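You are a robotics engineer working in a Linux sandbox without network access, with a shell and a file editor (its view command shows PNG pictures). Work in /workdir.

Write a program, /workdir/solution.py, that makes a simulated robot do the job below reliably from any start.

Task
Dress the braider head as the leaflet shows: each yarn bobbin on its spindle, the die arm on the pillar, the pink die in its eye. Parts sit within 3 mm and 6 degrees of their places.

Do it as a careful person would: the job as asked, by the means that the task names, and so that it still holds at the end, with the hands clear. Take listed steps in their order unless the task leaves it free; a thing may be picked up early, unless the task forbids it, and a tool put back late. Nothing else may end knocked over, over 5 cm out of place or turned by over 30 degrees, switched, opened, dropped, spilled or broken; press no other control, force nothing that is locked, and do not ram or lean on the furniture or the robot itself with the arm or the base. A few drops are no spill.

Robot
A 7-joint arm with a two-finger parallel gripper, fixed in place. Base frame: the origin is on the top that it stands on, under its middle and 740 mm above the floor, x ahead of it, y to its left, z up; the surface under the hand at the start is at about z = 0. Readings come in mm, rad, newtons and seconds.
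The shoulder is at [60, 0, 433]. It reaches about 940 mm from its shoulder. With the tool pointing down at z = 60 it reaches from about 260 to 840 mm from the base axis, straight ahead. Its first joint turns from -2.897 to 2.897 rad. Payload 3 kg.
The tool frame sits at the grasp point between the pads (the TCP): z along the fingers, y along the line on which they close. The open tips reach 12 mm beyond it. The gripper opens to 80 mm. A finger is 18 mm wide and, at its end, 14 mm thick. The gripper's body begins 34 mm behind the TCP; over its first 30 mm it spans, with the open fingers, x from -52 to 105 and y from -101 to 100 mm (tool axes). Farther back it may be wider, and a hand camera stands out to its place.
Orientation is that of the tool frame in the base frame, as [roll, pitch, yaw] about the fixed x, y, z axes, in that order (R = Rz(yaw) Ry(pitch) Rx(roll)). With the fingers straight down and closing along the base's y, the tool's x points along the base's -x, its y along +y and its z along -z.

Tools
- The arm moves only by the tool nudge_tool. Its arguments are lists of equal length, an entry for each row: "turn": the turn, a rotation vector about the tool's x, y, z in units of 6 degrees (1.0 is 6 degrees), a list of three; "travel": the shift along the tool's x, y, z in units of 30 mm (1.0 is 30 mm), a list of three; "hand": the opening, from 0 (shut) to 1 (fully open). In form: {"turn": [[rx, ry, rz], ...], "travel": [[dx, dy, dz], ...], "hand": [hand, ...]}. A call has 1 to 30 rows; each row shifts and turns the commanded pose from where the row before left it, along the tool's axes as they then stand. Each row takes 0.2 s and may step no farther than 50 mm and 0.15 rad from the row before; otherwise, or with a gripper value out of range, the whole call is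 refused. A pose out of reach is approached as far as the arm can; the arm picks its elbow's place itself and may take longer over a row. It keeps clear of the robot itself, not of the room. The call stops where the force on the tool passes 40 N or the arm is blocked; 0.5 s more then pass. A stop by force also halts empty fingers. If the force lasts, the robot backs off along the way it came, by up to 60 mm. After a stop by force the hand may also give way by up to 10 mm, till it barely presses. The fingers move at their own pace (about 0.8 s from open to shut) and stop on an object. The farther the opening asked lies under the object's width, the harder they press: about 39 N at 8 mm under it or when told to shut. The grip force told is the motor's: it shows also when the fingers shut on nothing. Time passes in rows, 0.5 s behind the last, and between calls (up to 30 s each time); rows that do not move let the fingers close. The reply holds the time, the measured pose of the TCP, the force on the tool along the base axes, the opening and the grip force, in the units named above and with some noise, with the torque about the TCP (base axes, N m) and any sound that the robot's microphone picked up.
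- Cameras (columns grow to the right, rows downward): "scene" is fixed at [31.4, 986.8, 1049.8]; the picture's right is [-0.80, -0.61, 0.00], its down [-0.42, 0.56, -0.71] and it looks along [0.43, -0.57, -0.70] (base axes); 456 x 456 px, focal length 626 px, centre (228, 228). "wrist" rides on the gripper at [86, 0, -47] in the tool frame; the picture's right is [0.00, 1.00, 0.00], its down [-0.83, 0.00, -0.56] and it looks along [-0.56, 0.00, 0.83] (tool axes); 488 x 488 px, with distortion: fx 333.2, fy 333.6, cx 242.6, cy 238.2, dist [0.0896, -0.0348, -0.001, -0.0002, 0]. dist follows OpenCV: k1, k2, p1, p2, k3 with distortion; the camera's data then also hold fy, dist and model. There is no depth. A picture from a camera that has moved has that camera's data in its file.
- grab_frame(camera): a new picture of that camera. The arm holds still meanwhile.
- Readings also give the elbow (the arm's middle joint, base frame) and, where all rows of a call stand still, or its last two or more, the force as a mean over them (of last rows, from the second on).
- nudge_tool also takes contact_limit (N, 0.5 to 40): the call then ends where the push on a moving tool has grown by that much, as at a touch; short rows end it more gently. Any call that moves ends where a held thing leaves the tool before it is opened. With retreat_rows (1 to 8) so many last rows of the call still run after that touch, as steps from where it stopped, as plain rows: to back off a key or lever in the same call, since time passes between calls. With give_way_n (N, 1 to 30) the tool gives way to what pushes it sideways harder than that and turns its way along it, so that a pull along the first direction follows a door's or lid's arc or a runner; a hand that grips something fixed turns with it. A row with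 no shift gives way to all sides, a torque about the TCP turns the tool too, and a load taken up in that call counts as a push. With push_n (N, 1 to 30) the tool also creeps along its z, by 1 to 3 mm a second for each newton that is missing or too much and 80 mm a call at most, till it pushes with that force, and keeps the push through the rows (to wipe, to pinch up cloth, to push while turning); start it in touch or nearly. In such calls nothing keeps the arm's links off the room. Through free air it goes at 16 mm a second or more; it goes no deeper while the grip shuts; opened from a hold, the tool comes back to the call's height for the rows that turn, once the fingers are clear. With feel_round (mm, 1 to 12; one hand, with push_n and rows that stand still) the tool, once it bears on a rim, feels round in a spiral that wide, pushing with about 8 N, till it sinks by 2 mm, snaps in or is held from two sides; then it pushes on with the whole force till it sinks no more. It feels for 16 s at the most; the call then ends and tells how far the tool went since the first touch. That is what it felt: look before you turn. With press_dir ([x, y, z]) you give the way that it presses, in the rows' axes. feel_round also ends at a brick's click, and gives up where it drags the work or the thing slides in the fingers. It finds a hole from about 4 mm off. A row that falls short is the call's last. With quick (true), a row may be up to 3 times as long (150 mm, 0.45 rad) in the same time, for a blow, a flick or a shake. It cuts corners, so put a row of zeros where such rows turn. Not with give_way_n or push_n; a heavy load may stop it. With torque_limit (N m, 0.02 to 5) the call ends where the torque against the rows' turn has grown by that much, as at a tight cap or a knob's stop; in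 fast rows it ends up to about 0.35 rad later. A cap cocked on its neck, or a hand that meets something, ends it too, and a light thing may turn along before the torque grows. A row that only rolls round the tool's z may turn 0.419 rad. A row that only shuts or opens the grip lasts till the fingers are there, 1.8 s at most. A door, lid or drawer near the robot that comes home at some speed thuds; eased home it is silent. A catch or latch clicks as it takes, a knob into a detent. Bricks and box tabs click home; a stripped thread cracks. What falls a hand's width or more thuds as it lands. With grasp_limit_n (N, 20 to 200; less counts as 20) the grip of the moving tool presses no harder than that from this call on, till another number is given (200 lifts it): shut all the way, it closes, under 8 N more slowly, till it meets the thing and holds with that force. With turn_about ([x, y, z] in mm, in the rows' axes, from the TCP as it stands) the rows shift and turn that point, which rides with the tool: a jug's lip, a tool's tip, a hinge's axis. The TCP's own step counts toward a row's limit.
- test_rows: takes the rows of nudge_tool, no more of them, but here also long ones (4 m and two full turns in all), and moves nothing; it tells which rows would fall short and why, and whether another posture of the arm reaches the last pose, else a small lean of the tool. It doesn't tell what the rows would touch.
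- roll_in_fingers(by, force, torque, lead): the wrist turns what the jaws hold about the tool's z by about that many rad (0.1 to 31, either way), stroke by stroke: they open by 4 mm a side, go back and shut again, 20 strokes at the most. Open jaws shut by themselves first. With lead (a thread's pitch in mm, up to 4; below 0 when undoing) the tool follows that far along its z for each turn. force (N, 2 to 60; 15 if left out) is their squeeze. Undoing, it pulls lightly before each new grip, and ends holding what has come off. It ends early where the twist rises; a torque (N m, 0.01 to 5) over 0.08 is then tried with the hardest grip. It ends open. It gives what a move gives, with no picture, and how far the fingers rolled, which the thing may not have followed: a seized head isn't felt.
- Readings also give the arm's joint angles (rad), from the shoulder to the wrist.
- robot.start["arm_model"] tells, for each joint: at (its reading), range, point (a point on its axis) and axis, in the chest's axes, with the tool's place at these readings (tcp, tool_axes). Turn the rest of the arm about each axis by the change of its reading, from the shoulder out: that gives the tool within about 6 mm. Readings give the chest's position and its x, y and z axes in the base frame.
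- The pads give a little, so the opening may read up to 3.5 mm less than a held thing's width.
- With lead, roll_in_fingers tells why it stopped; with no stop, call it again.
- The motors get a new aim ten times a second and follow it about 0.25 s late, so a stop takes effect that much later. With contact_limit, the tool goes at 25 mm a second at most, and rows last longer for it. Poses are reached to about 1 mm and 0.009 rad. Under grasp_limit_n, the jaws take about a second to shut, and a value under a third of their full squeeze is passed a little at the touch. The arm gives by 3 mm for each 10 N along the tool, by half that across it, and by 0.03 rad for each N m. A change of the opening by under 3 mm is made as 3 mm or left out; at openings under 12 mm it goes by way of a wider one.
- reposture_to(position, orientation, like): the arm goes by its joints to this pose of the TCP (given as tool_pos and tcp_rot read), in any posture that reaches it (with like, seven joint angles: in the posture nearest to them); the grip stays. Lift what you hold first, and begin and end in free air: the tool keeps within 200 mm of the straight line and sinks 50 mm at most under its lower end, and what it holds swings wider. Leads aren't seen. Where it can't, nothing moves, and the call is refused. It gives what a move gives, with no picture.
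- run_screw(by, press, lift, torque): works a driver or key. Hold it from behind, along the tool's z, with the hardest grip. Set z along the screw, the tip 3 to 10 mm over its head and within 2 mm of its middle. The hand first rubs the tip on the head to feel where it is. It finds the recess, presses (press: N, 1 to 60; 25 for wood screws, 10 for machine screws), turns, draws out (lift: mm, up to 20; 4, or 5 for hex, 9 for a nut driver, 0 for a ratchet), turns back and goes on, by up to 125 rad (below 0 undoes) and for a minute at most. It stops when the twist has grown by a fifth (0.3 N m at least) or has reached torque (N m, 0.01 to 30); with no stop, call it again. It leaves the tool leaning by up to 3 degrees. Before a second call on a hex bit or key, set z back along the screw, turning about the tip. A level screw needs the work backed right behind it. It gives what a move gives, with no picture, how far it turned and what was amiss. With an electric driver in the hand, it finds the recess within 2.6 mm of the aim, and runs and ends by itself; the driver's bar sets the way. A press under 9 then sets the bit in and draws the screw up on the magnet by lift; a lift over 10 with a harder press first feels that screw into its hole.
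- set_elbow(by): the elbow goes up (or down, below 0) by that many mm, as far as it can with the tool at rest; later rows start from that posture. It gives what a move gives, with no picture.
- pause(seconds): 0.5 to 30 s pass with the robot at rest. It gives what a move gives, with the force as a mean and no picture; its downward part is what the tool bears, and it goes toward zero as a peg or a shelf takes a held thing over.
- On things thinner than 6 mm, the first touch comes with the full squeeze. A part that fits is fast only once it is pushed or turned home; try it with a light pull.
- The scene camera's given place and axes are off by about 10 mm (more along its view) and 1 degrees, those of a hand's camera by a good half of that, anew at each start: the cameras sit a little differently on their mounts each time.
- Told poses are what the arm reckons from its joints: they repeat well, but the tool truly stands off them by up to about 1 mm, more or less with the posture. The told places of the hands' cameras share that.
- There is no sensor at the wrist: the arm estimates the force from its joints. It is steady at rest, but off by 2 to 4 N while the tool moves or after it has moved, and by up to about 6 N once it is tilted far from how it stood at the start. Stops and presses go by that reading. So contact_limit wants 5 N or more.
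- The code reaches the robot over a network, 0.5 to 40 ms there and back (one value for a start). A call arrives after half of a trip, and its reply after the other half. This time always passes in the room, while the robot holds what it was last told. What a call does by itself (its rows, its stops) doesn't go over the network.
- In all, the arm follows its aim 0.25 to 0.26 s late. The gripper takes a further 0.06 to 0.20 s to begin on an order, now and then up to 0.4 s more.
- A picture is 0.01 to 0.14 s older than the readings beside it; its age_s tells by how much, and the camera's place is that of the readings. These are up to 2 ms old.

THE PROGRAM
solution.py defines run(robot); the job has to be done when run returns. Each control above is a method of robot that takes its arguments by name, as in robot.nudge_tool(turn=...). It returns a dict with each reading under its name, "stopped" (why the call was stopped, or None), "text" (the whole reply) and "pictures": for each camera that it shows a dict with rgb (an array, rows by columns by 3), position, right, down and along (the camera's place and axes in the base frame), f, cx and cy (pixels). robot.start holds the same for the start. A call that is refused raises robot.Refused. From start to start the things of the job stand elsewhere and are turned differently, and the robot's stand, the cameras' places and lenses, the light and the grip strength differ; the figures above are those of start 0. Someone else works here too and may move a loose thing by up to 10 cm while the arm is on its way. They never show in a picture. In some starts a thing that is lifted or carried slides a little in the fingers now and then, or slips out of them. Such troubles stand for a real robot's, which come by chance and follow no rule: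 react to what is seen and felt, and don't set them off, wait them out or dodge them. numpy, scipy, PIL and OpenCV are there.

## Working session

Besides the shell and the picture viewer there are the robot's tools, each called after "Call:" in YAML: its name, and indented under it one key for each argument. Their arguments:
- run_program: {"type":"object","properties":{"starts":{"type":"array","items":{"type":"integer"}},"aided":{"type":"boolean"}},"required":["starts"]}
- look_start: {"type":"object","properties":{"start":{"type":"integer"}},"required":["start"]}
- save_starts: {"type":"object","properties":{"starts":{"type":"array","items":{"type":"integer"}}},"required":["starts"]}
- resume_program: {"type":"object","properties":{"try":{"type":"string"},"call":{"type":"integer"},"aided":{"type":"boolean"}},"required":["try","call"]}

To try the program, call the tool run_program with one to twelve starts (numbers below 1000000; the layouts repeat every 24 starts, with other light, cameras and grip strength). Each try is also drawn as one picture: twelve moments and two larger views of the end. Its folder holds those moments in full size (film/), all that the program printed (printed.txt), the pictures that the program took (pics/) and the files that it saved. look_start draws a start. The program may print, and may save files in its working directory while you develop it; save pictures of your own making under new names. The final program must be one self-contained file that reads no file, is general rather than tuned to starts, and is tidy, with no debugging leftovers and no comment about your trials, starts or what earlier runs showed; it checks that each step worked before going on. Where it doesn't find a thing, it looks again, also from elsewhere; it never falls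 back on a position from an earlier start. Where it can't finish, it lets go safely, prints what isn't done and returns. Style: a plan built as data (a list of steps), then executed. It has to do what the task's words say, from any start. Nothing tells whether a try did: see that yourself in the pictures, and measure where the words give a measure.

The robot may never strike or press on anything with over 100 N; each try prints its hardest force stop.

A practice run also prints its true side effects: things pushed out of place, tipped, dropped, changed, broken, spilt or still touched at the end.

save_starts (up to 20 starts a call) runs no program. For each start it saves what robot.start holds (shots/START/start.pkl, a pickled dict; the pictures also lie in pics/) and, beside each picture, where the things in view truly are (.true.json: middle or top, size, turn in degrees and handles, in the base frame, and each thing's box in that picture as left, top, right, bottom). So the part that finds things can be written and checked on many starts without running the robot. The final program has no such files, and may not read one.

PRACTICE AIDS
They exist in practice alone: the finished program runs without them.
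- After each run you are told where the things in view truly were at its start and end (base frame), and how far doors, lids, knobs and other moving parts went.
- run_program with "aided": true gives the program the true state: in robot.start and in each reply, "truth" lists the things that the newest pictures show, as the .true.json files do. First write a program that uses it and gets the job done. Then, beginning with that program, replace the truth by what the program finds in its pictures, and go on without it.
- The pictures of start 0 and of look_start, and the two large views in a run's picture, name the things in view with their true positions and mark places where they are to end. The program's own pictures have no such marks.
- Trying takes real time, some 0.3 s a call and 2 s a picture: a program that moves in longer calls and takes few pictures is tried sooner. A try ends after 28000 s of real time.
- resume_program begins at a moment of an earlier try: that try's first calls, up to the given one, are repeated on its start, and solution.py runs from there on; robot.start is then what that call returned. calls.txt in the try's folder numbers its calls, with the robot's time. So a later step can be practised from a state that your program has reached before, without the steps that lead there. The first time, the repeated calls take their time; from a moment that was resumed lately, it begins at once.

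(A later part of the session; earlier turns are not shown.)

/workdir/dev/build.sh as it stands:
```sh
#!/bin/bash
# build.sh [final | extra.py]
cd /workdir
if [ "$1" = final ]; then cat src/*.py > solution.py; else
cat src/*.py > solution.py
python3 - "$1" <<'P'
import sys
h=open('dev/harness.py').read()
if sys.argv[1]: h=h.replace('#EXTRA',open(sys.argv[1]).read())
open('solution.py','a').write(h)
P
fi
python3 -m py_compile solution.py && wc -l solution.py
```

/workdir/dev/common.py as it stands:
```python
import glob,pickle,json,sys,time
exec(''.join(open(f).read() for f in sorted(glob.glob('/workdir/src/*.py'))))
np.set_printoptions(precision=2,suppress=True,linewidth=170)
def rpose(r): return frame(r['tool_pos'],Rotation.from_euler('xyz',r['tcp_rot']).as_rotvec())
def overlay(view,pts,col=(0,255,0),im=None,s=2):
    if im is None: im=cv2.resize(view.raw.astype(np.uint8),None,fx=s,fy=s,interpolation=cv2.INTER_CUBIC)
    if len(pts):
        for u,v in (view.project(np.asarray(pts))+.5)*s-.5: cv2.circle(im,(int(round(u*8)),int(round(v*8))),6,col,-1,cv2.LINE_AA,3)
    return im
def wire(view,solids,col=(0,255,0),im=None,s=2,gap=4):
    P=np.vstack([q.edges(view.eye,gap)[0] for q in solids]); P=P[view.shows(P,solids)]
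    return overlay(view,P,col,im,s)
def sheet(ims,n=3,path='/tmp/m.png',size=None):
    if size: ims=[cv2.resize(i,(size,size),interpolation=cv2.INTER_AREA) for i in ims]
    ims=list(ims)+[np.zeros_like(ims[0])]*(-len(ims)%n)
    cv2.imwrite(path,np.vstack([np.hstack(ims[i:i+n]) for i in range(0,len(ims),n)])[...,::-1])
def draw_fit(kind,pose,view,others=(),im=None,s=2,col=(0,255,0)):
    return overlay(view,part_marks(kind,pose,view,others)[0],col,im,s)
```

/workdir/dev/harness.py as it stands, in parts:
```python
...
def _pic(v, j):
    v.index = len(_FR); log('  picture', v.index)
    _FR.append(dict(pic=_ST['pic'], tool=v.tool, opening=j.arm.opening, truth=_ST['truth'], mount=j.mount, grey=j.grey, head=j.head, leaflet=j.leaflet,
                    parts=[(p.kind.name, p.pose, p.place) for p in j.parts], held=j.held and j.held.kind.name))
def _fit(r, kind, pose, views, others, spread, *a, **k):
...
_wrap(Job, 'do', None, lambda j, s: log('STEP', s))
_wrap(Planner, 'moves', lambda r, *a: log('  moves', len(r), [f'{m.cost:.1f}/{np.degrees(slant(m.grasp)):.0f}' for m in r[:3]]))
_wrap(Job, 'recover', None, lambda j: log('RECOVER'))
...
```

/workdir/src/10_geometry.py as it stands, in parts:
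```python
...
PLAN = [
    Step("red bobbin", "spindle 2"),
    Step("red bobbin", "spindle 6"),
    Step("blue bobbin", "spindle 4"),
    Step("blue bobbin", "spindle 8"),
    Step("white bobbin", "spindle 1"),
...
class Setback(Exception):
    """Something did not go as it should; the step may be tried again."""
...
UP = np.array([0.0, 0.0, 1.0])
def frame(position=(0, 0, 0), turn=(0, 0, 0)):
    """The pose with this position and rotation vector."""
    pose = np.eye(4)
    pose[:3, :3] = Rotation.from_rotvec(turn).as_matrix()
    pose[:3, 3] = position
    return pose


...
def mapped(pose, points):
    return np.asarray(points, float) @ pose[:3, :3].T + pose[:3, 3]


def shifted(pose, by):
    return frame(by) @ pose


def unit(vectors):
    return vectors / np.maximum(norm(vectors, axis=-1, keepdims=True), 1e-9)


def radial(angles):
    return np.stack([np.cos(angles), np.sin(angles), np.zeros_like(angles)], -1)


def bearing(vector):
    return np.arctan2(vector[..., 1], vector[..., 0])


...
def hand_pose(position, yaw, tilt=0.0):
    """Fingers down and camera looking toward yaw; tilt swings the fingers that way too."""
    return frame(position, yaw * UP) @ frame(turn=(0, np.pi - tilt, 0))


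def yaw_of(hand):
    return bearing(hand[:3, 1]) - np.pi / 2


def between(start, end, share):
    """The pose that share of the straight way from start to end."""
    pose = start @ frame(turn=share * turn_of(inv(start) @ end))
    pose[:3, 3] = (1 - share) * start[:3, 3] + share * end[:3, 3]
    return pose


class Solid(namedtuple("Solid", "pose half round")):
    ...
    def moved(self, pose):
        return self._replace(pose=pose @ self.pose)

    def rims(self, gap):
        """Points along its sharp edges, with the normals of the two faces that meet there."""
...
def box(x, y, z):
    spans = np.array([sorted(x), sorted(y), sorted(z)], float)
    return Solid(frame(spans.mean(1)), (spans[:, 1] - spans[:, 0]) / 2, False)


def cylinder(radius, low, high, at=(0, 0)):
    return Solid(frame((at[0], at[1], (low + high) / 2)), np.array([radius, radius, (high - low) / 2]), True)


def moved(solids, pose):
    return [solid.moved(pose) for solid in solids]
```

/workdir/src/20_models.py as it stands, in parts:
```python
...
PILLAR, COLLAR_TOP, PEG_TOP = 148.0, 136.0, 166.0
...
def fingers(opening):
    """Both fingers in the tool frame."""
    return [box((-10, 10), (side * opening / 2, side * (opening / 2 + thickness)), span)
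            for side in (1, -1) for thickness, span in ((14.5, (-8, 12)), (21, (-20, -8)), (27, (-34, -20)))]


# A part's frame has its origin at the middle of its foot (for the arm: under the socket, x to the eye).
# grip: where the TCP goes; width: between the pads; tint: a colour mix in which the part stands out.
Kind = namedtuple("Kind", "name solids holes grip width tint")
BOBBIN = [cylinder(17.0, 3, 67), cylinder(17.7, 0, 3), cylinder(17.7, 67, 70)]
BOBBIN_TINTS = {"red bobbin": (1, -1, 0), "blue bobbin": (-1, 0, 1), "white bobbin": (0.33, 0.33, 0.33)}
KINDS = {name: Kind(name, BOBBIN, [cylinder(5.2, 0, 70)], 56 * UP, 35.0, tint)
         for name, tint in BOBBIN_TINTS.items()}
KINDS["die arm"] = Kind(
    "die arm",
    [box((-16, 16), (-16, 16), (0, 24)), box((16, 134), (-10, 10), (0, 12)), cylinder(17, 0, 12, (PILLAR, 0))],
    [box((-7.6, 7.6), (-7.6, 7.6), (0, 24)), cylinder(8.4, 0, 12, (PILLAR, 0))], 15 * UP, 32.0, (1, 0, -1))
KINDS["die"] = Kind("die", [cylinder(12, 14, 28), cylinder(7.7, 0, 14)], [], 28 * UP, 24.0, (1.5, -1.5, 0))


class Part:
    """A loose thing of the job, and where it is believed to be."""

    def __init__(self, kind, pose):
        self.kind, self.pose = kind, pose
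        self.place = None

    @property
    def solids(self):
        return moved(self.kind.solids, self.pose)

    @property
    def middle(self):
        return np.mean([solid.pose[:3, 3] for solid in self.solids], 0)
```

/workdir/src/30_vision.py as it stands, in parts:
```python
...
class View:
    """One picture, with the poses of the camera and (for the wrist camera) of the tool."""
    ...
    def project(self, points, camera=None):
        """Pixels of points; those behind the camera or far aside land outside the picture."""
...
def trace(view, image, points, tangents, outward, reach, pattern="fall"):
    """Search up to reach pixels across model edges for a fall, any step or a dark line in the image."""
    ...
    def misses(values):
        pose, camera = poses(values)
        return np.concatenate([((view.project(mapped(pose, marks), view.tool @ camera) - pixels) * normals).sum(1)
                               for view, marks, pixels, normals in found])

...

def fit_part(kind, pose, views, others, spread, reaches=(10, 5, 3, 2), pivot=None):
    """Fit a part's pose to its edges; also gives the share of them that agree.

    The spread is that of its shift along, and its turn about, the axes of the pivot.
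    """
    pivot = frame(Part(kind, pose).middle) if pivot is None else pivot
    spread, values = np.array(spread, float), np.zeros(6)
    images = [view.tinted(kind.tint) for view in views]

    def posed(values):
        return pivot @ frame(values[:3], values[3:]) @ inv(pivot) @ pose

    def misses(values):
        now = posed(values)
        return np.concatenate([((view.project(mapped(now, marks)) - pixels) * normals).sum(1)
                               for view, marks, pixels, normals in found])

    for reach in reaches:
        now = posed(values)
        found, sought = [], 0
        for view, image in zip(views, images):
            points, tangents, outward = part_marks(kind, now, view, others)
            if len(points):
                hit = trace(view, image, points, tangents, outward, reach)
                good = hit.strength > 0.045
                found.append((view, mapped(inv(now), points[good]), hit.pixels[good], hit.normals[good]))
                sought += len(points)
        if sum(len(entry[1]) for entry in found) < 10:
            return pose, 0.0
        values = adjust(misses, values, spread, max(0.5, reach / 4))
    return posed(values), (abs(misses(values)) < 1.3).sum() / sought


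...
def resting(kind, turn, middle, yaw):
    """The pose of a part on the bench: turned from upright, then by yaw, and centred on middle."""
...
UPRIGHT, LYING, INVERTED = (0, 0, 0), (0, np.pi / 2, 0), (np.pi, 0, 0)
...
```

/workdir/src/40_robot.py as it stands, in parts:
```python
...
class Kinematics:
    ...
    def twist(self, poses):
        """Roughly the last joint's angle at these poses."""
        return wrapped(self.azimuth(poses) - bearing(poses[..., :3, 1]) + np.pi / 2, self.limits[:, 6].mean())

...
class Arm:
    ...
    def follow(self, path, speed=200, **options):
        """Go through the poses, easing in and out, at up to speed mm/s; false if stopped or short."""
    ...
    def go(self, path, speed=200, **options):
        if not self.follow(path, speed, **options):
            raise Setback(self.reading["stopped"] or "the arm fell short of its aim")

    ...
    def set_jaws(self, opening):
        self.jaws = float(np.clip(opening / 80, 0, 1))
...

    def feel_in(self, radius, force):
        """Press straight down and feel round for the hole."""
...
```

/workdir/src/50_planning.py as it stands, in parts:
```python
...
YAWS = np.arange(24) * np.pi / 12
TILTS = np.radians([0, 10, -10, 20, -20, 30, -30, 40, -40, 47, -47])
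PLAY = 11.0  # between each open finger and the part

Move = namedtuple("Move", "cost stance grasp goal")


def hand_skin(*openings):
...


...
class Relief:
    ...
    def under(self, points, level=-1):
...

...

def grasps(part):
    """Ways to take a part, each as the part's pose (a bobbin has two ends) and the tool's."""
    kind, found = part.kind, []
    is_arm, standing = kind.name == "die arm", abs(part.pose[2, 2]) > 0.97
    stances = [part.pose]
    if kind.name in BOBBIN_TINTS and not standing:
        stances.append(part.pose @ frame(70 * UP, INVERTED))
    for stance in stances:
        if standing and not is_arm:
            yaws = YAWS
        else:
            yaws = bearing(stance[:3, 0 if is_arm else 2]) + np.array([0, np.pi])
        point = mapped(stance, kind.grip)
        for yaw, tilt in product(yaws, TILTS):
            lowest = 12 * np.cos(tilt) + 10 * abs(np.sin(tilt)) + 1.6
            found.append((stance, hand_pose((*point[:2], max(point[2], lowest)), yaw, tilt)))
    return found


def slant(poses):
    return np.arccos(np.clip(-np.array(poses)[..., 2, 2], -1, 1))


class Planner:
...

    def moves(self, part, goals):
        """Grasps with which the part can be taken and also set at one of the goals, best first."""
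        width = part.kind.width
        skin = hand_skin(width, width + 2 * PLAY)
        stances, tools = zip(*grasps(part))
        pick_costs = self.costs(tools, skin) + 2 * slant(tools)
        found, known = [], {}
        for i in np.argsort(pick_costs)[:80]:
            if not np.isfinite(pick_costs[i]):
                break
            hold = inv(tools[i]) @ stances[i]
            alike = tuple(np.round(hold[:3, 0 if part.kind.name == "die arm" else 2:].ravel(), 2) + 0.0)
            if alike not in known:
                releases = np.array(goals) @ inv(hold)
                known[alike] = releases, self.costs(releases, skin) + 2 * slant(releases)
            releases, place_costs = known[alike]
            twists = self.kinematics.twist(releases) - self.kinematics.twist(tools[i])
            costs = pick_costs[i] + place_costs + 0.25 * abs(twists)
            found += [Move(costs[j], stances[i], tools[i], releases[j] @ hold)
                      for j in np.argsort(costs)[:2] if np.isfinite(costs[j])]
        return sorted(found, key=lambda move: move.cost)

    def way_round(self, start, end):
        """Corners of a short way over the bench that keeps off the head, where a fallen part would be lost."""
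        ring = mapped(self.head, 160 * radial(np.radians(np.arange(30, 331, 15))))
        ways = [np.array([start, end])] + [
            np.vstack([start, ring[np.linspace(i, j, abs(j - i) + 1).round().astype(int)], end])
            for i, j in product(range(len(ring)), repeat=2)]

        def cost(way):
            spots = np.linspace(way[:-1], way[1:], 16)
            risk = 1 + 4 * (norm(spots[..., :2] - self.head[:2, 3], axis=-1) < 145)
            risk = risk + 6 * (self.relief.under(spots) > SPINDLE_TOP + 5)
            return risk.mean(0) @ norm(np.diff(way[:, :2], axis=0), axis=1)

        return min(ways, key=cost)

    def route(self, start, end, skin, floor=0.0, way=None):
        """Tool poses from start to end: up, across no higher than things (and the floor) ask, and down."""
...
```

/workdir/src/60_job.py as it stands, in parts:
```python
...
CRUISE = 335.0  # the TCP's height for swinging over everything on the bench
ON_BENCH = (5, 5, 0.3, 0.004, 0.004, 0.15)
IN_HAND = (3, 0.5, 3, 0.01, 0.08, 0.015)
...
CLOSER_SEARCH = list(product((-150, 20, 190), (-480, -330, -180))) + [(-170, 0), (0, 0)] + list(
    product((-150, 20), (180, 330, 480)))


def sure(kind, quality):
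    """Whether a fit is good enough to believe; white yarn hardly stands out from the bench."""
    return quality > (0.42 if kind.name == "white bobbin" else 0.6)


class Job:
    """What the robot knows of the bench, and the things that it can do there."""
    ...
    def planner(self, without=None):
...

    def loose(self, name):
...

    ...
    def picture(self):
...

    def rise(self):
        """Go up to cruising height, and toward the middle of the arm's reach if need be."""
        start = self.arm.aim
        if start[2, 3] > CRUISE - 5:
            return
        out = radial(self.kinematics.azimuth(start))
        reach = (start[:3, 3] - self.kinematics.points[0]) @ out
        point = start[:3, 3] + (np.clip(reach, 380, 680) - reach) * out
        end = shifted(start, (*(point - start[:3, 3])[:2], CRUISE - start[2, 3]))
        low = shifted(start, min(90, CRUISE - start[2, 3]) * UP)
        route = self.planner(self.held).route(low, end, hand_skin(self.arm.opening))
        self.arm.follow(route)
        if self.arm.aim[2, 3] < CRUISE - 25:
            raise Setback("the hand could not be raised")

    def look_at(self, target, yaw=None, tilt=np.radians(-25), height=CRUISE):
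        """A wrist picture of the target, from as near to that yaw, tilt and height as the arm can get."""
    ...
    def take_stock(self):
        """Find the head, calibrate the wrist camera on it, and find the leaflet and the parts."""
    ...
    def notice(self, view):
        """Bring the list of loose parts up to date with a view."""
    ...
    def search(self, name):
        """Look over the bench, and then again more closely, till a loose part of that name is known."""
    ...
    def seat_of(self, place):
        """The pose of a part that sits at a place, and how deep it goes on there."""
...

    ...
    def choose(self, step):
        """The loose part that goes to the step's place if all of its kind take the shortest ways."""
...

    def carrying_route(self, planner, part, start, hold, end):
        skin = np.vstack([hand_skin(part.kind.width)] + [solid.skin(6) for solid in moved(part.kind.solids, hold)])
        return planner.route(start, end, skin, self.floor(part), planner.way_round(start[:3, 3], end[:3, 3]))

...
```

```bash
cd /workdir; wc -l src/*; L=runs/009_start4/log.txt; grep -v '^    ' $L | grep -v picture | cut -c1-230 | head -90; tail -1 $L; grep -A22 -m1 "STEP" $L | cut -c1-200
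```

```text
  175 src/10_geometry.py
   70 src/20_models.py
  349 src/30_vision.py
  137 src/40_robot.py
  138 src/50_planning.py
  324 src/60_job.py
 1193 total
spot_head [489.5 147. ] 9.1
spot_head [509. 159.] 7.9
head [511.  161.3   0.1] -0.02 mount [ 88.4   0.1 -56.4] [-466.9 -465.3 1529.3] q=0.92
pillar lead 0.42
leaflet [ 717.7 -117.5    0.1] -162 score 2.49 [187. 177.   0.] [([709.0, -111.0, 133.0], -164.0)]
head [510.9 161.7   0.8] -89.99 mount [ 88.9  -1.1 -56.5] [-470.3 -464.1 1528.1] q=0.78
  noticed ['red b[711, 112, 35]', 'blue [805, 189, 35]', 'white[448, 322, 35]', 'white[677, 237, 35]', 'white[625, 307, 35]', 'white[806, 113, 35]', 'die[360, 151, 14]']
  noticed ['red b[711, 112, 35]', 'blue [805, 189, 35]', 'white[448, 322, 35]', 'white[676, 237, 35]', 'white[625, 307, 35]', 'white[806, 113, 35]', 'die[360, 151, 14]']
  noticed ['red b[711, 112, 35]', 'blue [805, 189, 35]', 'white[448, 322, 35]', 'white[676, 237, 35]', 'white[625, 307, 35]', 'white[806, 114, 35]', 'die[359, 152, 14]']
  noticed ['red b[711, 112, 35]', 'blue [805, 189, 35]', 'white[448, 322, 35]', 'white[676, 237, 35]', 'white[625, 307, 35]', 'white[806, 114, 35]', 'die[361, 152, 14]', 'red b[293, 124, 35]', 'blue [232, 277, 35]']
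  noticed ['red b[711, 112, 35]', 'blue [805, 189, 35]', 'white[448, 322, 35]', 'white[676, 237, 35]', 'white[625, 307, 35]', 'white[806, 114, 35]', 'die[361, 152, 14]', 'red b[292, 123, 35]', 'blue [232, 277, 35]', 'die a[342, 10
  noticed ['red b[711, 112, 35]', 'blue [805, 189, 35]', 'white[448, 322, 35]', 'white[676, 237, 35]', 'white[625, 308, 35]', 'white[806, 114, 35]', 'die[360, 152, 14]', 'red b[292, 123, 35]', 'blue [233, 277, 35]', 'die a[342, 10
  noticed ['red b[711, 112, 35]', 'blue [804, 188, 35]', 'white[448, 322, 35]', 'white[676, 236, 35]', 'white[624, 306, 35]', 'white[805, 112, 35]', 'die[360, 152, 14]', 'red b[292, 123, 35]', 'blue [233, 277, 35]', 'die a[342, 10
  noticed ['red b[711, 112, 35]', 'blue [803, 190, 35]', 'white[448, 322, 35]', 'white[676, 236, 35]', 'white[624, 306, 35]', 'white[804, 114, 35]', 'die[360, 152, 14]', 'red b[292, 123, 35]', 'blue [233, 277, 35]', 'die a[342, 10
STEP Step(part='red bobbin', place='spindle 2')
  noticed ['red b[711, 112, 35]', 'blue [803, 190, 35]', 'white[448, 322, 35]', 'white[676, 236, 35]', 'white[624, 306, 35]', 'white[804, 114, 35]', 'die[361, 151, 14]', 'red b[293, 123, 35]', 'blue [232, 276, 35]', 'die a[342, 9,
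  moves 152 ['3.7/0', '3.7/0', '3.7/0']
  fit q=0.64 moved [-1.3  0.6  0.1] red bobbin [292.  123.6  35.2] tilt 0.1 ERR [ 1.  -0.4  0.2] truetilt 0 trueyaw -149.0
  fit q=0.45 moved [ 0.6 -1.5  1.3] red bobbin [430.6 127.1 175. ] tilt 0.3 ERR [ 1.6 -0.9  2. ] truetilt 0 trueyaw -163.0
  fit q=0.56 moved [ 0.4 -0.2  1.2] red bobbin [430.  127.8  82.9] tilt 0.6 ERR [ 1.  -1.2  1.9] truetilt 0 trueyaw -163.0
STEP Step(part='red bobbin', place='spindle 6')
  noticed ['red b[711, 112, 35]', 'blue [804, 188, 35]', 'white[448, 322, 35]', 'white[676, 236, 35]', 'white[624, 307, 35]', 'white[805, 112, 35]', 'die[361, 151, 14]', 'blue [232, 276, 35]', 'die a[342, 9, 8]']
  moves 160 ['2.0/0', '2.0/0', '2.1/0']
  fit q=0.67 moved [0.1 1.3 0.1] red bobbin [710.8 113.4  35.2] tilt 0.1 ERR [0.8 0.4 0.2] truetilt 0 trueyaw 43.0
  fit q=0.45 moved [-1.8 -1.7  1.3] red bobbin [590.7 193.9 174.6] tilt 0.2 ERR [-1.3 -1.1  1.6] truetilt 0 trueyaw 59.0
  fit q=0.61 moved [-0.4  0.2  0.5] red bobbin [591.8 195.6  82.3] tilt 0.5 ERR [-0.2  0.6  1.3] truetilt 0 trueyaw 60.0
STEP Step(part='blue bobbin', place='spindle 4')
  noticed ['blue [804, 188, 35]', 'white[448, 322, 35]', 'white[676, 236, 35]', 'white[624, 307, 35]', 'white[805, 112, 35]', 'die[360, 152, 14]', 'blue [232, 278, 35]', 'die a[342, 9, 8]']
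  moves 160 ['2.3/20', '2.4/20', '2.4/20']
  fit q=0.60 moved [-1.7  0.2  0.1] blue bobbin [230.4 277.8  35.1] tilt 0.1 ERR [-0.6  0.8  0.1] truetilt 0 trueyaw 60.0
  fit q=0.55 moved [ 0.4  0.2 -1.4] blue bobbin [477.4 243.7 172.2] tilt 4.4 ERR [ 0.4  0.7 -0.8] truetilt 0 trueyaw 30.0
  fit q=0.59 moved [0.3 0.7 0.2] blue bobbin [477.6 243.7  81.9] tilt 0.6 ERR [0.6 0.7 0.9] truetilt 0 trueyaw 30.0
STEP Step(part='blue bobbin', place='spindle 8')
  noticed ['blue [804, 189, 35]', 'white[448, 322, 35]', 'white[676, 236, 35]', 'white[624, 307, 35]', 'white[805, 113, 35]', 'die[360, 152, 14]', 'die a[342, 9, 8]']
  moves 112 ['2.6/20', '2.7/20', '2.8/20']
  fit q=0.64 moved [-0.8  1.   0. ] blue bobbin [803.  189.7  35.1] tilt 0.2 ERR [-1.  -0.3  0.1] truetilt 0 trueyaw 112.0
  fit q=0.51 moved [-1.4 -0.4  1. ] blue bobbin [543.7  79.9 174.6] tilt 0.6 ERR [ 0.7 -0.1  1.6] truetilt 1 trueyaw -156.0
  fit q=0.69 moved [-0.4  0.   0.8] blue bobbin [544.2  80.4  82.5] tilt 0.5 ERR [ 0.2 -0.6  1.5] truetilt 0 trueyaw -156.0
STEP Step(part='white bobbin', place='spindle 1')
  noticed ['white[447, 322, 35]', 'white[676, 237, 35]', 'white[624, 307, 35]', 'white[805, 112, 35]', 'die[360, 152, 14]', 'die a[342, 9, 8]']
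  moves 48 ['2.0/0', '2.2/0', '2.3/0']
  fit q=0.57 moved [-0.1  1.3  0.2] white bobbin [675.6 237.9  35.3] tilt 0.1 ERR [ 0.6 -0.1  0.3] truetilt 0 trueyaw -124.0
  fit q=0.51 moved [0.8 0.3 0.6] white bobbin [478.1  80.5 174. ] tilt 0.5 ERR [2.1 0.5 2. ] truetilt 0 trueyaw -135.0
  fit q=0.62 moved [ 0.7 -0.4  1.3] white bobbin [478.   80.   83.1] tilt 0.5 ERR [2.  0.  2.1] truetilt 0 trueyaw -135.0
STEP Step(part='white bobbin', place='spindle 3')
  noticed ['white[448, 322, 35]', 'white[625, 307, 35]', 'white[805, 112, 35]', 'die[360, 151, 14]', 'die a[342, 9, 8]']
  moves 56 ['2.7/0', '2.9/0', '2.9/0']
  fit q=0.00 moved [0. 0. 0.] white bobbin [448.2 321.8  35.1] tilt 0.1 ERR [-61.8  -0.2   0.1] truetilt 0 trueyaw -23.0
SETBACK in do the white bobbin is no longer where it was
RECOVER
  noticed ['white[625, 307, 35]', 'white[805, 112, 35]', 'die[360, 151, 14]', 'die a[342, 9, 8]', 'white[511, 322, 35]']
STEP Step(part='white bobbin', place='spindle 3')
  noticed ['white[624, 307, 35]', 'white[805, 112, 35]', 'die[360, 151, 14]', 'die a[342, 9, 8]', 'white[511, 322, 35]']
  moves 29 ['3.5/0', '3.6/10', '4.1/10']
  fit q=0.54 moved [-0.7  0.6  0.1] white bobbin [509.9 322.5  35.1] tilt 0.1 ERR [-0.1  0.5  0.1] truetilt 0 trueyaw -23.0
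  fit q=0.46 moved [-1.  -1.3  1.4] white bobbin [429.  194.4 175.2] tilt 0.6 ERR [ 0.  -0.6  2.2] truetilt 0 trueyaw 80.0
  fit q=0.60 moved [-0.5 -0.1  0.9] white bobbin [429.1 195.2  82.6] tilt 0.3 ERR [0.1 0.2 1.6] truetilt 0 trueyaw 80.0
STEP Step(part='white bobbin', place='spindle 5')
  noticed ['white[624, 307, 35]', 'white[805, 112, 35]', 'die[360, 151, 14]', 'die a[342, 9, 8]']
  moves 76 ['1.1/0', '1.1/0', '1.1/0']
  fit q=0.61 moved [-0.6  1.3  0.1] white bobbin [623.6 308.2  35.2] tilt 0.3 ERR [-0.4  0.2  0.2] truetilt 0 trueyaw 157.0
  fit q=0.52 moved [ 0.6 -1.1  0.8] white bobbin [545.  242.1 175.1] tilt 0.9 ERR [ 1.  -0.9  1.1] truetilt 1 trueyaw 101.0
  fit q=0.57 moved [1.1 0.3 0.6] white bobbin [545.7 243.3  82.4] tilt 0.1 ERR [ 1.7 -0.7  1.4] truetilt 0 trueyaw 101.0
STEP Step(part='white bobbin', place='spindle 7')
  noticed ['white[805, 113, 35]', 'die[360, 151, 14]', 'die a[342, 9, 8]']
  moves 123 ['1.2/0', '1.2/0', '1.2/0']
  fit q=0.47 moved [-0.1  1.3  0.1] white bobbin [804.7 114.2  35.2] tilt 0.3 ERR [-0.3  0.2  0.2] truetilt 0 trueyaw 54.0
  fit q=0.46 moved [-2.3 -1.1  1.7] white bobbin [590.  127.3 175.3] tilt 1.2 ERR [-2.  -0.7  2.3] truetilt 1 trueyaw -22.0
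  fit q=0.37 moved [-1.1 -0.2  0.7] white bobbin [590.8 128.  169. ] tilt 0.8 ERR [-2.2 -1.   3. ] truetilt 1 trueyaw -23.0
  fit q=0.62 moved [ 0.  -0.6  0.6] white bobbin [592.3 127.4  82.3] tilt 0.5 ERR [ 0.3 -0.6  1.3] truetilt 0 trueyaw -23.0
STEP Step(part='die arm', place='pillar')
  noticed ['die[359, 152, 14]', 'die a[341, 9, 8]']
  moves 0 []
SETBACK in do the die arm cannot be reached
RECOVER
  noticed ['die[359, 152, 14]', 'die a[341, 9, 8]']
STEP Step(part='die arm', place='pillar')
  noticed ['die[360, 152, 14]', 'die a[341, 9, 8]']
  moves 0 []
SETBACK in do the die arm cannot be reached
RECOVER
  noticed ['die[360, 152, 14]', 'die a[342, 9, 8]']
STEP Step(part='die arm', place='pillar')
  noticed ['die[360, 152, 14]', 'die a[341, 9, 8]']
  moves 0 []
SETBACK in do the die arm cannot be reached
RECOVER
  noticed ['die[359, 152, 14]', 'die a[341, 9, 8]']
STEP Step(part='die', place='eye')
Traceback (most recent call last):
cpu 33.118673637 calls 275
STEP Step(part='red bobbin', place='spindle 2')
    63 repos 0  t=104 [370.6 164.5 335.1] F [ 0.9  1.1 -0.3] o 79.9 0.1 q [ 0.4 -0.1  0.1  2.4  0.   1.4 -0. ]  
    64 nudge 4  t=105 [370.8 164.7 335. ] F [ 0.7  1.  -0.5] o 79.9 0.0 q [ 0.4 -0.1  0.1  2.4  0.   1.4 -0. ]  
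  picture 18
  noticed ['red b[711, 112, 35]', 'blue [803, 190, 35]', 'white[448, 322, 35]', 'white[676, 236, 35]', 'white[624, 306, 35]', 'white[804, 114, 35]', 'die[361, 151, 14]', 'red b[293, 123, 35]', 'blue [
  moves 152 ['3.7/0', '3.7/0', '3.7/0']
    67 nudge 16  t=111 [293.2 123.  115.9] F [-0.3  0.8  0.2] o 57.1 0.0 q [ 0.9  0.4 -0.7  2.9 -1.3 -0.2 -0.3]  
  picture 19
  fit q=0.64 moved [-1.3  0.6  0.1] red bobbin [292.  123.6  35.2] tilt 0.1 ERR [ 1.  -0.4  0.2] truetilt 0 trueyaw -149.0
    69 nudge 15 {'contact_limit': 10} t=115 [292.2 124.2  56. ] F [-1.3 -0.2  0.2] o 57.1 0.1 q [ 1.   0.8 -0.6  2.8 -0.9 -0.5 -0.4]  
    70 nudge 1  t=116 [292.3 124.3  56.1] F [-0.9 -0.2  0.1] o 34.4 39.8 q [ 1.   0.7 -0.6  2.8 -0.9 -0.5 -0.4]  
    71 nudge 2  t=116 [292.2 124.2  56.1] F [-1.6 -0.1  0. ] o 34.4 39.6 q [ 1.   0.7 -0.6  2.8 -0.9 -0.5 -0.4]  
    72 nudge 18  t=121 [430.  129.2 194.5] F [-1.1  1.1 -1.4] o 34.4 39.7 q [-0.3  0.1  0.6  2.7 -0.2  0.3 -1.1]  
  picture 20
  fit q=0.45 moved [ 0.6 -1.5  1.3] red bobbin [430.6 127.1 175. ] tilt 0.3 ERR [ 1.6 -0.9  2. ] truetilt 0 trueyaw -163.0
    74 nudge 4  t=122 [429.5 129.3 188.8] F [-0.3  0.8 -1.5] o 34.4 39.6 q [-0.3  0.1  0.6  2.7 -0.2  0.3 -1.1]  
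    75 nudge 12 {'contact_limit': 8} t=125 [429.6 128.9 172.5] F [-0.3  0.1 -1.4] o 34.4 40.6 q [-0.3  0.2  0.5  2.7 -0.4  0.3 -1. ]  
    76 nudge 16 {'contact_limit': 8} t=129 [429.4 129.2 108.5] F [-0.5  0.7 -0.9] o 34.4 39.8 q [ 0.   0.4  0.2  2.6 -0.7  0.1 -0.7]  
    77 nudge 8 {'contact_limit': 8} t=131 [429.3 129.2 102.1] F [-1.1 -0.3  0.9] o 34.4 40.0 q [ 0.   0.4  0.1  2.6 -0.7  0.1 -0.7] stopped in row 7: the force on the tool changed by as much as was as
    78 nudge 1  t=132 [429.3 129.2 102.1] F [-0.8 -0.2  0.1] o 57.4 0.0 q [ 0.   0.4  0.1  2.6 -0.7  0.1 -0.7]  
    79 nudge 2  t=133 [429.3 129.2 102.1] F [-1.1 -0.4  0.2] o 57.4 0.1 q [ 0.   0.4  0.1  2.6 -0.7  0.1 -0.7]  
    80 nudge 7  t=134 [429.6 129.2 161.8] F [-0.8  2.4 -1.6] o 57.4 0.0 q [-0.2  0.2  0.5  2.7 -0.4  0.2 -0.9]  
  picture 21
```

```bash
cd /workdir; cat >> dev/common.py <<'E'
def load(run):
    F=pickle.load(open(glob.glob(f'/workdir/runs/{run}*/frames.pkl')[0] if 'start' not in run else f'/workdir/runs/{run}/frames.pkl','rb'))
    for f in F: f['v']=View(f['pic'],f['tool']@f['mount'],f['tool'],f['opening'],f['grey'])
    return F
def fitpic(f,s=2,crop=False):
    v=f['v']; im=overlay(v,[],s=s)
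    for name,p0,p1,q in f.get('fits',[]):
        draw_fit(KINDS[name],p1,v,(),im,s)
        if crop:
            uv=v.project(np.vstack([x.rims(4)[0] for x in moved(KINDS[name].solids,p1)]))*s; c=(uv.min(0)+uv.max(0))/2; h=int(np.ptp(uv,axis=0).max()/2+20)
            im=cv2.getRectSubPix(im,(2*h,2*h),tuple(np.clip(c,0,488*s-1)))
    return im
E
cat > /tmp/a.py <<'E'
exec(open('dev/common.py').read())
F=load('009'); I=[i for i,f in enumerate(F) if 'fits' in f]; print(I)
sheet([fitpic(F[i],3,True) for i in (19,20,21,35,36,37)],3,size=530)
E
python3 /tmp/a.py
```

```text
[19, 20, 21, 23, 24, 25, 27, 28, 29, 31, 32, 33, 35, 36, 37, 39, 42, 43, 44, 46, 47, 48, 50, 51, 52, 53]
```

View /tmp/m.png

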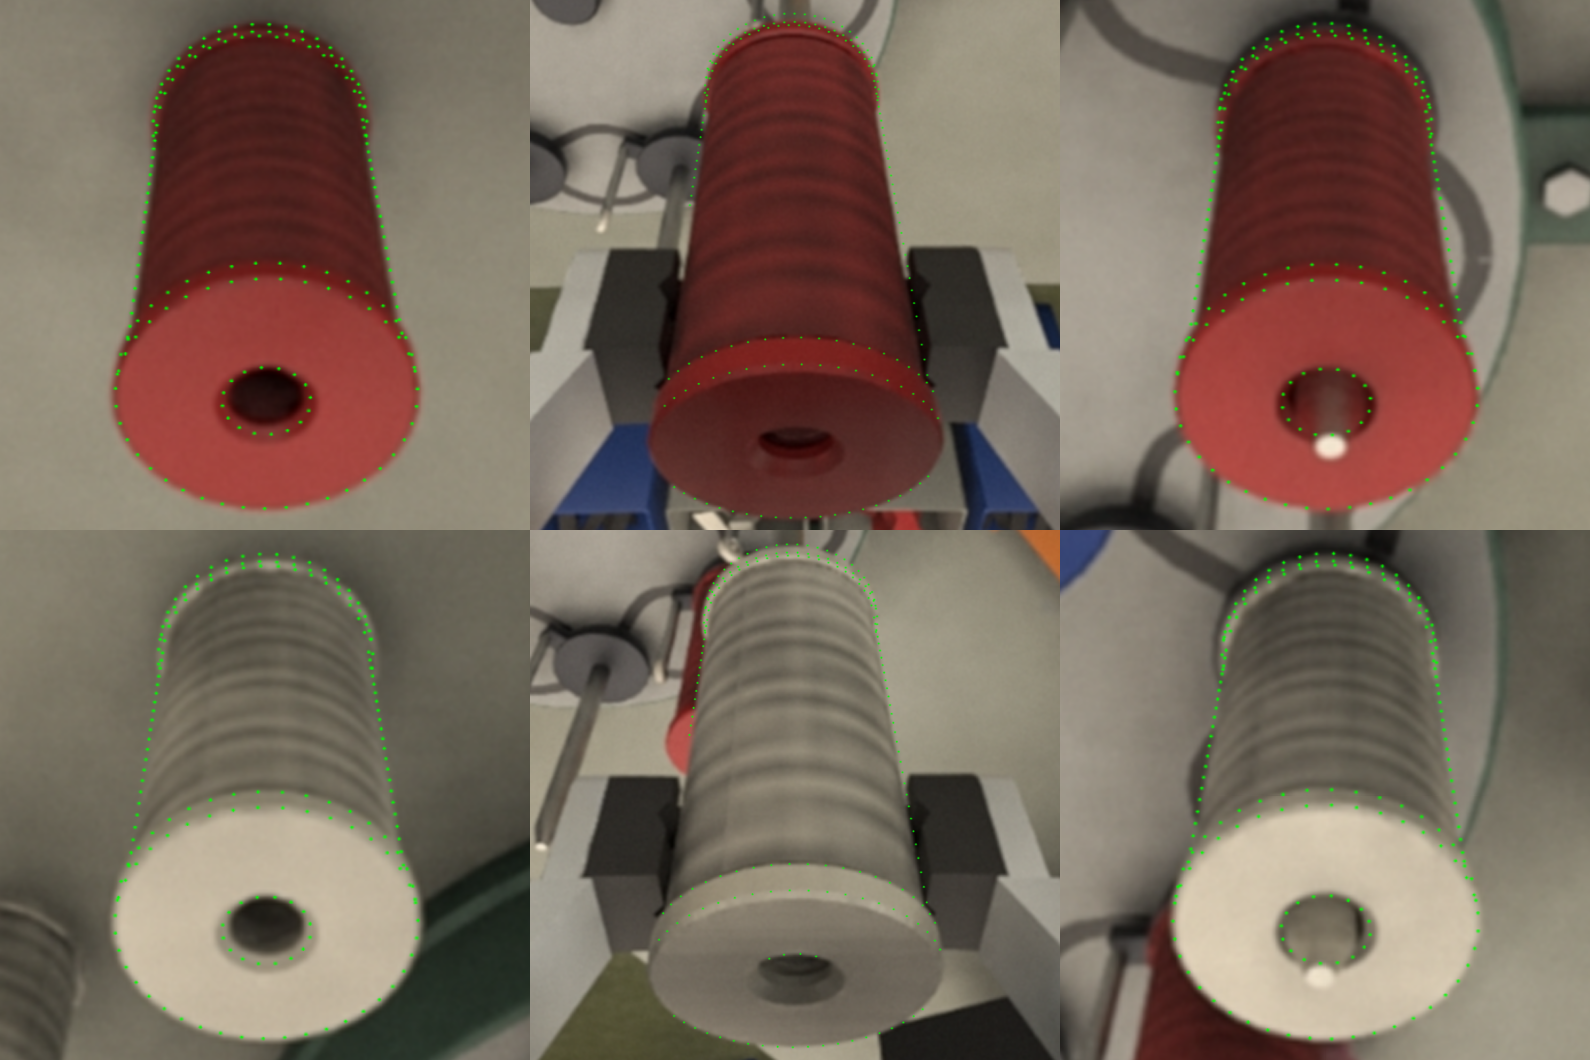

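```bash
cd /workdir; python3 - <<'E'
s=open('src/30_vision.py').read()
s=s.replace('reaches=(10, 5, 3, 2), pivot=None):','reaches=(10, 5, 3, 2), pivot=None, pattern="fall"):')
s=s.replace('hit = trace(view, image, points, tangents, outward, reach)\n','hit = trace(view, image, points, tangents, outward, reach, pattern)\n')
open('src/30_vision.py','w').write(s)
E
cat > /tmp/a.py <<'E'
exec(open('dev/common.py').read())
F=load('009'); I=[f for f in F if 'fits' in f and f['fits'][0][3]>.3]
def ev(rf,ry,th,lo,hi,rh,show=False):
    out={0:[],1:[]}
    for f in I:
        n,p0,p1,_=f['fits'][0]; k=KINDS[n]._replace(solids=[cylinder(ry,lo+th,hi-th),cylinder(rf,lo,lo+th),cylinder(rf,hi-th,hi)],holes=[cylinder(rh,lo,hi)])
        v=f['v']
        if f['held']: p,q=fit_part(k,p0,[v],[],IN_HAND,(8,4,3),v.tool,'step')
        else: p,q=fit_part(k,p0,[v],[],(5,5,3,.004,.004,.01),(8,4,3))
        out[int(bool(f['held']))].append([q,*(p-p0)[:3,3]])
    if show: print(np.array(out[0]).T[[0,3]],'\n',np.array(out[1]).T,sep='')
    return np.mean(out[0],0)[0]+np.mean(out[1],0)[0]
x=np.array([17.7,17,3,0,70,5.2]); b=ev(*x)
for st in (.6,.3,.3,.15):
    for i in (0,1,2,3,5):
        for s in (1,-1):
            y=x.copy(); y[i]+=s*st; c=ev(*y)
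            if c>b: x,b=y,c; break
    print(x,b)
ev(*x,True)
E
python3 /tmp/a.py
```

```text
[18.3 17.   3.   0.  70.   4.6] 1.2390249767004438
[18.3 17.   2.7  0.3 70.   4.6] 1.2505713507970042
[18.3 16.7  2.7  0.6 70.   4.6] 1.2777835069342323
[18.15 16.7   2.7   0.6  70.    4.75] 1.2842927204809458
[[ 0.71  0.67  0.74  0.65  0.67  0.64  0.75  0.66  0.64  0.5   0.69  0.51  0.62  0.45  0.54  0.5 ]
 [-0.48 -0.63 -0.45 -0.7   0.13 -0.51 -1.19 -1.03 -0.3  -0.27  0.09 -0.05 -0.47 -1.12 -0.96 -0.61]]
[[ 0.67  0.76  0.68  0.66  0.71  0.65  0.54  0.64  0.66]
 [ 0.55  0.42 -0.05 -0.06 -0.01 -0.1  -0.45 -0.18  2.67]
 [ 0.65 -0.29  0.28 -0.08  0.76 -0.56 -0.14 -0.57  0.09]
 [ 0.42  0.25  0.65 -0.39  0.1   0.83  0.09  0.6  -0.9 ]]
```

```bash
cd /workdir; python3 - <<'E'
s=open('src/20_models.py').read()
a=s.index("# A part's frame"); b=s.index('class Part')
s=s[:a]+'''# A part's frame has its origin at the middle of its foot (for the arm: under the socket, x to the eye).
# A grip: where the TCP goes, the way the jaws close (None: any way across the part's z), the width between
# the pads, the height in the part that the fingertips must stay over, and how much it is to be avoided.
Grip = namedtuple("Grip", "point closing width floor cost")
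# A kind's tint is a mix of red, green and blue in which it stands out.
Kind = namedtuple("Kind", "name solids holes grips tint")

BOBBIN_TINTS = {"red bobbin": (1, -1, 0), "blue bobbin": (-1, 0, 1), "white bobbin": (0.33, 0.33, 0.33)}
KINDS = {name: Kind(name, [cylinder(16.7, 2, 68), cylinder(18, 0.3, 3), cylinder(18, 67, 70)], [cylinder(4.8, 0, 69)],
                    [Grip((0, 0, 56), None, 35, 0, 0), Grip((0, 0, 35), (0, 0, 1), 70, 0, 4)], tint)
         for name, tint in BOBBIN_TINTS.items()}
KINDS["die arm"] = Kind(
    "die arm",
    [box((-16, 16), (-16, 16), (0, 24)), box((15, 136), (-10, 10), (0, 12)), cylinder(17, 0, 12, (PILLAR, 0))],
    [box((-7.6, 7.6), (-7.6, 7.6), (0, 24)), cylinder(8.4, 0, 12, (PILLAR, 0))],
    [Grip((0, 0, 12), (0, 1, 0), 32, 0, 0.6), Grip((0, 0, 12), (1, 0, 0), 32, 12, 1.5),
     *[Grip((along, 0, 6), (0, 1, 0), 20, 0, abs(along - 50) / 30) for along in (32, 55, 85, 115)]],
    (1, 0, -1))
KINDS["die"] = Kind("die", [cylinder(12, 14, 28), cylinder(7.7, 0, 15)], [],
                    [Grip((0, 0, 24), None, 24, 14, 0)], (1.5, -1.5, 0))


'''+s[b:]
open('src/20_models.py','w').write(s)

s=open('src/30_vision.py').read()
s=s.replace('''    return posed(values), (abs(misses(values)) < 1.3).sum() / sought''','''    slack = max(1.3, 200 / norm(views[-1].eye - pivot[:3, 3]))
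    return posed(values), (abs(misses(values)) < slack).sum() / sought''')
open('src/30_vision.py','w').write(s)

s=open('src/50_planning.py').read()
s=s.replace('''Move = namedtuple("Move", "cost stance grasp goal")
''','''# A grasp: the part's pose (a bobbin may be taken by either end), the tool's pose and the grip.
Grasp = namedtuple("Grasp", "stance tool grip")
Move = namedtuple("Move", "cost grasp goal")
''')
a=s.index('def grasps(part)'); b=s.index('def slant')
s=s[:a]+'''def open_width(grip):
    return min(grip.width + 2 * PLAY, 80)


def lowest_tcp(tilt):
    """How high the TCP must be over a surface for the fingertips to clear it."""
    return 12 * np.cos(tilt) + 10 * abs(np.sin(tilt)) + 2.2


def grasps(part):
    """All ways to take a part with the jaws closing level."""
    stances, found = [part.pose], []
    if part.kind.name in BOBBIN_TINTS and part.pose[2, 2] < 0.97:
        stances.append(part.pose @ frame(70 * UP, INVERTED))
    for stance, grip in product(stances, part.kind.grips):
        if grip.closing is None and abs(stance[2, 2]) > 0.97:
            yaws = YAWS
        else:
            closing = unit(np.cross(stance[:3, 2], UP)) if grip.closing is None else stance[:3, :3] @ grip.closing
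            yaws = bearing(closing) + np.array([-np.pi, np.pi]) / 2 if abs(closing[2]) < 0.15 else []
        point = mapped(stance, grip.point)
        floor = stance[2, 3] + grip.floor if stance[2, 2] > 0.97 else 0
        found += [Grasp(stance, hand_pose((*point[:2], max(point[2], floor + lowest_tcp(tilt))), yaw, tilt), grip)
                  for yaw, tilt in product(yaws, TILTS)]
    return found


'''+s[b:]
a=s.index('    def moves(self'); b=s.index('    def way_round')
s=s[:a]+'''    def moves(self, part, goals):
        """Grasps with which the part can be taken and also set at one of the goals, best first."""
        found = []
        for grip in part.kind.grips:
            options = [grasp for grasp in grasps(part) if grasp.grip is grip]
            if not options:
                continue
            skin, tools = hand_skin(grip.width, open_width(grip)), [grasp.tool for grasp in options]
            pick_costs = self.costs(tools, skin) + 2 * slant(tools) + grip.cost
            known = {}
            for i in np.flatnonzero(np.isfinite(pick_costs)):
                hold = inv(tools[i]) @ options[i].stance
                alike = tuple(np.round(hold[:3, 2 if grip.closing is None else 0:], 1).ravel() + 0.0)
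                if alike not in known:
                    releases = np.array(goals) @ inv(hold)
                    known[alike] = releases, self.costs(releases, skin) + 2 * slant(releases)
                releases, place_costs = known[alike]
                twists = self.kinematics.twist(releases) - self.kinematics.twist(tools[i])
                costs = pick_costs[i] + place_costs + 0.25 * abs(twists)
                found += [Move(costs[j], options[i], releases[j] @ hold)
                          for j in np.argsort(costs)[:2] if np.isfinite(costs[j])]
        return sorted(found, key=lambda move: move.cost)

    def parking(self, part, turn):
        """Poses for the part, turned thus from upright, on the nearest free and handy spots of the bench."""
        spots = mapped(self.head, list(product(range(-120, 121, 30), range(-390, 391, 30), [0])))
        reach = norm(spots[:, :2] - self.kinematics.points[0, :2], axis=1)
        room = 100 if part.kind.name == "die arm" else 55
        around = np.vstack([radius * radial(YAWS) for radius in np.linspace(0, room, 5)])
        free = spots[(self.relief.under(spots[:, None] + around) == 0).all(1) & (reach > 330) & (reach < 720)]
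        handy = norm(free - part.middle, axis=1) + abs(norm(free, axis=1) - 550)
        return [resting(part.kind, turn, spot, yaw) for spot in free[np.argsort(handy)[:12:4]] for yaw in YAWS[::2]]

'''+s[b:]
open('src/50_planning.py','w').write(s)

s=open('src/60_job.py').read()
a=s.index('    def carrying_route'); 
s=s[:a]+'''    def carrying_route(self, planner, part, grip, start, hold, end):
        skin = np.vstack([hand_skin(grip.width)] + [solid.skin(6) for solid in moved(part.kind.solids, hold)])
        return planner.route(start, end, skin, self.floor(part), planner.way_round(start[:3, 3], end[:3, 3]))

    def rehearse(self, part, moves, depth):
        """The first of the moves that the arm can go through with from here, and the way to its start."""
        crowded, cleared = self.planner(), self.planner(part)
        for move in moves[:12]:
            stance, tool, grip = move.grasp
            hold = inv(tool) @ stance
            release = move.goal @ inv(hold)
            approach = crowded.route(self.arm.aim, shifted(tool, STANDOFF * UP), hand_skin(open_width(grip)), 70)
            carry = self.carrying_route(cleared, part, grip, tool, hold, shifted(release, (depth + 14) * UP))
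            if self.arm.reaches([*approach[::3], tool, *carry[::3], release]):
                return move, approach
        return None, None

    def pick(self, part, grasp, approach):
        """Look at the part from close by, take it, and note how it sits in the hand."""
        name, hold = part.kind.name, inv(grasp.tool) @ grasp.stance
        self.arm.jaws = open_width(grasp.grip) / 80
        self.arm.go(approach)
        part.pose, quality = fit_part(part.kind, grasp.stance, [self.picture()], self.solids(part), ON_BENCH,
                                      (16, 8, 4, 3))
        tool = part.pose @ inv(hold)
        if not sure(part.kind, quality) or norm((tool - grasp.tool)[:3, 3]) > 8:
            self.parts.remove(part)
            raise Setback(f"the {name} is no longer where it was")
        tool = hand_pose(tool[:3, 3], yaw_of(tool), tilt_of(grasp.tool))
        self.arm.go([shifted(tool, (STANDOFF - 8) * UP)], 40)
        if not self.arm.follow([tool], 25, contact_limit=10):
            if self.arm.pose[2, 3] > tool[2, 3] + 3:
                raise Setback(f"the hand met something on its way down to the {name}")
            self.arm.go([shifted(self.arm.aim, 1.5 * UP)], 20)
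        seen = inv(self.arm.pose) @ part.pose
        self.held = Held(part, grasp.grip, shifted(hold, (seen - hold)[:3, 3] * [1, 0, 1]))
        self.arm.set_jaws(0)
        self.check_hold()

    def check_hold(self):
        if not -4.5 < self.arm.opening - self.held.grip.width < 3:
            raise Setback(f"the {self.held.part.kind.name} is not in the fingers")

    def measure_hold(self, view):
        """Note where the held part sits now: it may have slid in the fingers."""
        self.check_hold()
        kind, believed = self.held.part.kind, view.tool @ self.held.pose
        fits = [fit_part(kind, believed, [view], [], IN_HAND, reaches, view.tool, "step")
                for reaches in ((4, 3), (24, 12, 6, 4, 3))]
        pose, quality = fits[1] if fits[1][1] > fits[0][1] + 0.08 else fits[0]
        if sure(kind, quality):
            self.held = self.held._replace(pose=inv(view.tool) @ pose)

    def lower(self, release, legs, force=8):
        """Go straight down to a touch, by legs of (height over release, speed); gives the height that is left."""
        for height, speed in legs:
            if not self.arm.follow([shifted(release, height * UP)], speed, contact_limit=force):
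                break
        self.check_hold()
        return self.arm.pose[2, 3] - release[2, 3]

    def put(self, goal, depth):
        """Carry the held part over the goal, lower it there by depth onto its seat, and let go."""
        part, grip, hold = self.held
        hover = shifted(goal @ inv(hold), (depth + 14) * UP)
        self.arm.go(self.carrying_route(self.planner(part), part, grip, self.arm.aim, hold, hover), 90)
        for attempt in range(3):
            self.measure_hold(self.picture())
            release = goal @ inv(self.held.pose)
            self.arm.go([shifted(release, (depth + 8) * UP)], 40)
            left = self.lower(release, [(depth - 8, 10), (5, 25), (-3, 10)] if depth > 20 else [(-3, 10)])
            if attempt and left > max(depth - 7, 4):
                self.arm.feel_in(5, 8)
                left = self.arm.pose[2, 3] - release[2, 3]
            if 2 < left < depth - 7:
                left = self.lower(release, [(-3, 15)], 18)
            if left < max(depth / 3, 4):
                break
            self.arm.go([shifted(self.arm.aim, (depth + 14 - left) * UP)], 40)
        else:
            raise Setback(f"the {part.kind.name} does not go on")
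        self.arm.set_jaws(open_width(grip))
        self.held, part.pose = None, goal
        self.arm.go([shifted(self.arm.aim, STANDOFF * UP)], 80)

    def seated(self, part, place, view):
        """Whether the view shows the part at its place; its pose is brought up to date."""
        seat, _ = self.seat_of(place)
        part.pose, quality = fit_part(part.kind, part.pose, [view], self.solids(part), (0.7, 0.7, 3, 0.02, 0.02, 0.05))
        return sure(part.kind, quality) and norm((part.pose - seat)[:3, 3]) < 3

    def transfer(self, part, goals, depth):
        """Take the part to one of the goals; false if there is no way to."""
        moves = self.planner(part).moves(part, goals) if goals else []
        move, approach = self.rehearse(part, moves, depth)
        if move:
            self.pick(part, move.grasp, approach)
            self.put(move.goal, depth)
        return move is not None

    def do(self, step):
        """One go at a step of the plan; true if the part now sits at its place."""
        self.search(step.part)
        self.notice(self.look_at(self.choose(step).middle))
        if not self.loose(step.part):
            raise Setback(f"the {step.part} is no longer where it was")
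        part = self.choose(step)
        seat, depth = self.seat_of(step.place)
        goals = [seat] if step.place == "pillar" else [seat @ frame(turn=yaw * UP) for yaw in YAWS]
        if self.transfer(part, goals, depth):
            if not self.seated(part, step.place, self.picture()):
                print("not seen seated", step)
            part.place = step.place
            return True
        if not any(self.transfer(part, self.planner(part).parking(part, turn), 0) for turn in (UPRIGHT, LYING)):
            raise Setback(f"the {step.part} cannot be reached")
        return False

    def recover(self):
        """After a setback, get the hand free and empty, and see what has become of things."""
        where = self.arm.pose[:3, 3] * [1, 1, 0]
        if self.held:
            self.parts.remove(self.held.part)
            self.held = None
            self.arm.set_jaws(self.arm.opening + 2 * PLAY)
        self.notice(self.look_at(where))


def run(robot):
    job = Job(robot)
    job.take_stock()
    for step in PLAN:
        for _ in range(4):
            try:
                if job.do(step):
                    break
            except Setback as setback:
                print(step.part, setback)
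                job.recover()
        else:
            if step.place == "pillar":
                break
    job.rise()
'''
s=s.replace('ON_BENCH = ','STANDOFF = 60.0  # from the last look at a part down to its grasp\nON_BENCH = ',1)
s=s.replace('def sure(kind','Held = namedtuple("Held", "part grip pose")\n\n\ndef sure(kind',1).replace('(180, 330, 480)))\n\n\nHeld','(180, 330, 480)))\n\nHeld')
s=s.replace('route = self.planner(self.held).route','route = self.planner().route')
open('src/60_job.py','w').write(s)
s=open('src/10_geometry.py').read()
s=s.replace('''def between(''','''def tilt_of(hand):
    return np.arctan2(-hand[2, 0], -hand[2, 2])


def between(''',1)
open('src/10_geometry.py','w').write(s)
s=open('dev/harness.py').read()
s=s.replace('j.held and j.held.kind.name','j.held and j.held.part.kind.name').replace("np.degrees(slant(m.grasp)):.0f}'","np.degrees(slant(m.grasp.tool)):.0f}/{m.grasp.grip.point[0]}/{m.grasp.grip.width}'")
open('dev/harness.py','w').write(s)
E
python3 - <<'E'
exec(open('/workdir/dev/common.py').read())
print(tilt_of(hand_pose((0,0,0),1,.3)),yaw_of(hand_pose((0,0,0),1,.3)))
E
dev/build.sh
```

```text
0.3 1.0
1324 solution.py
```

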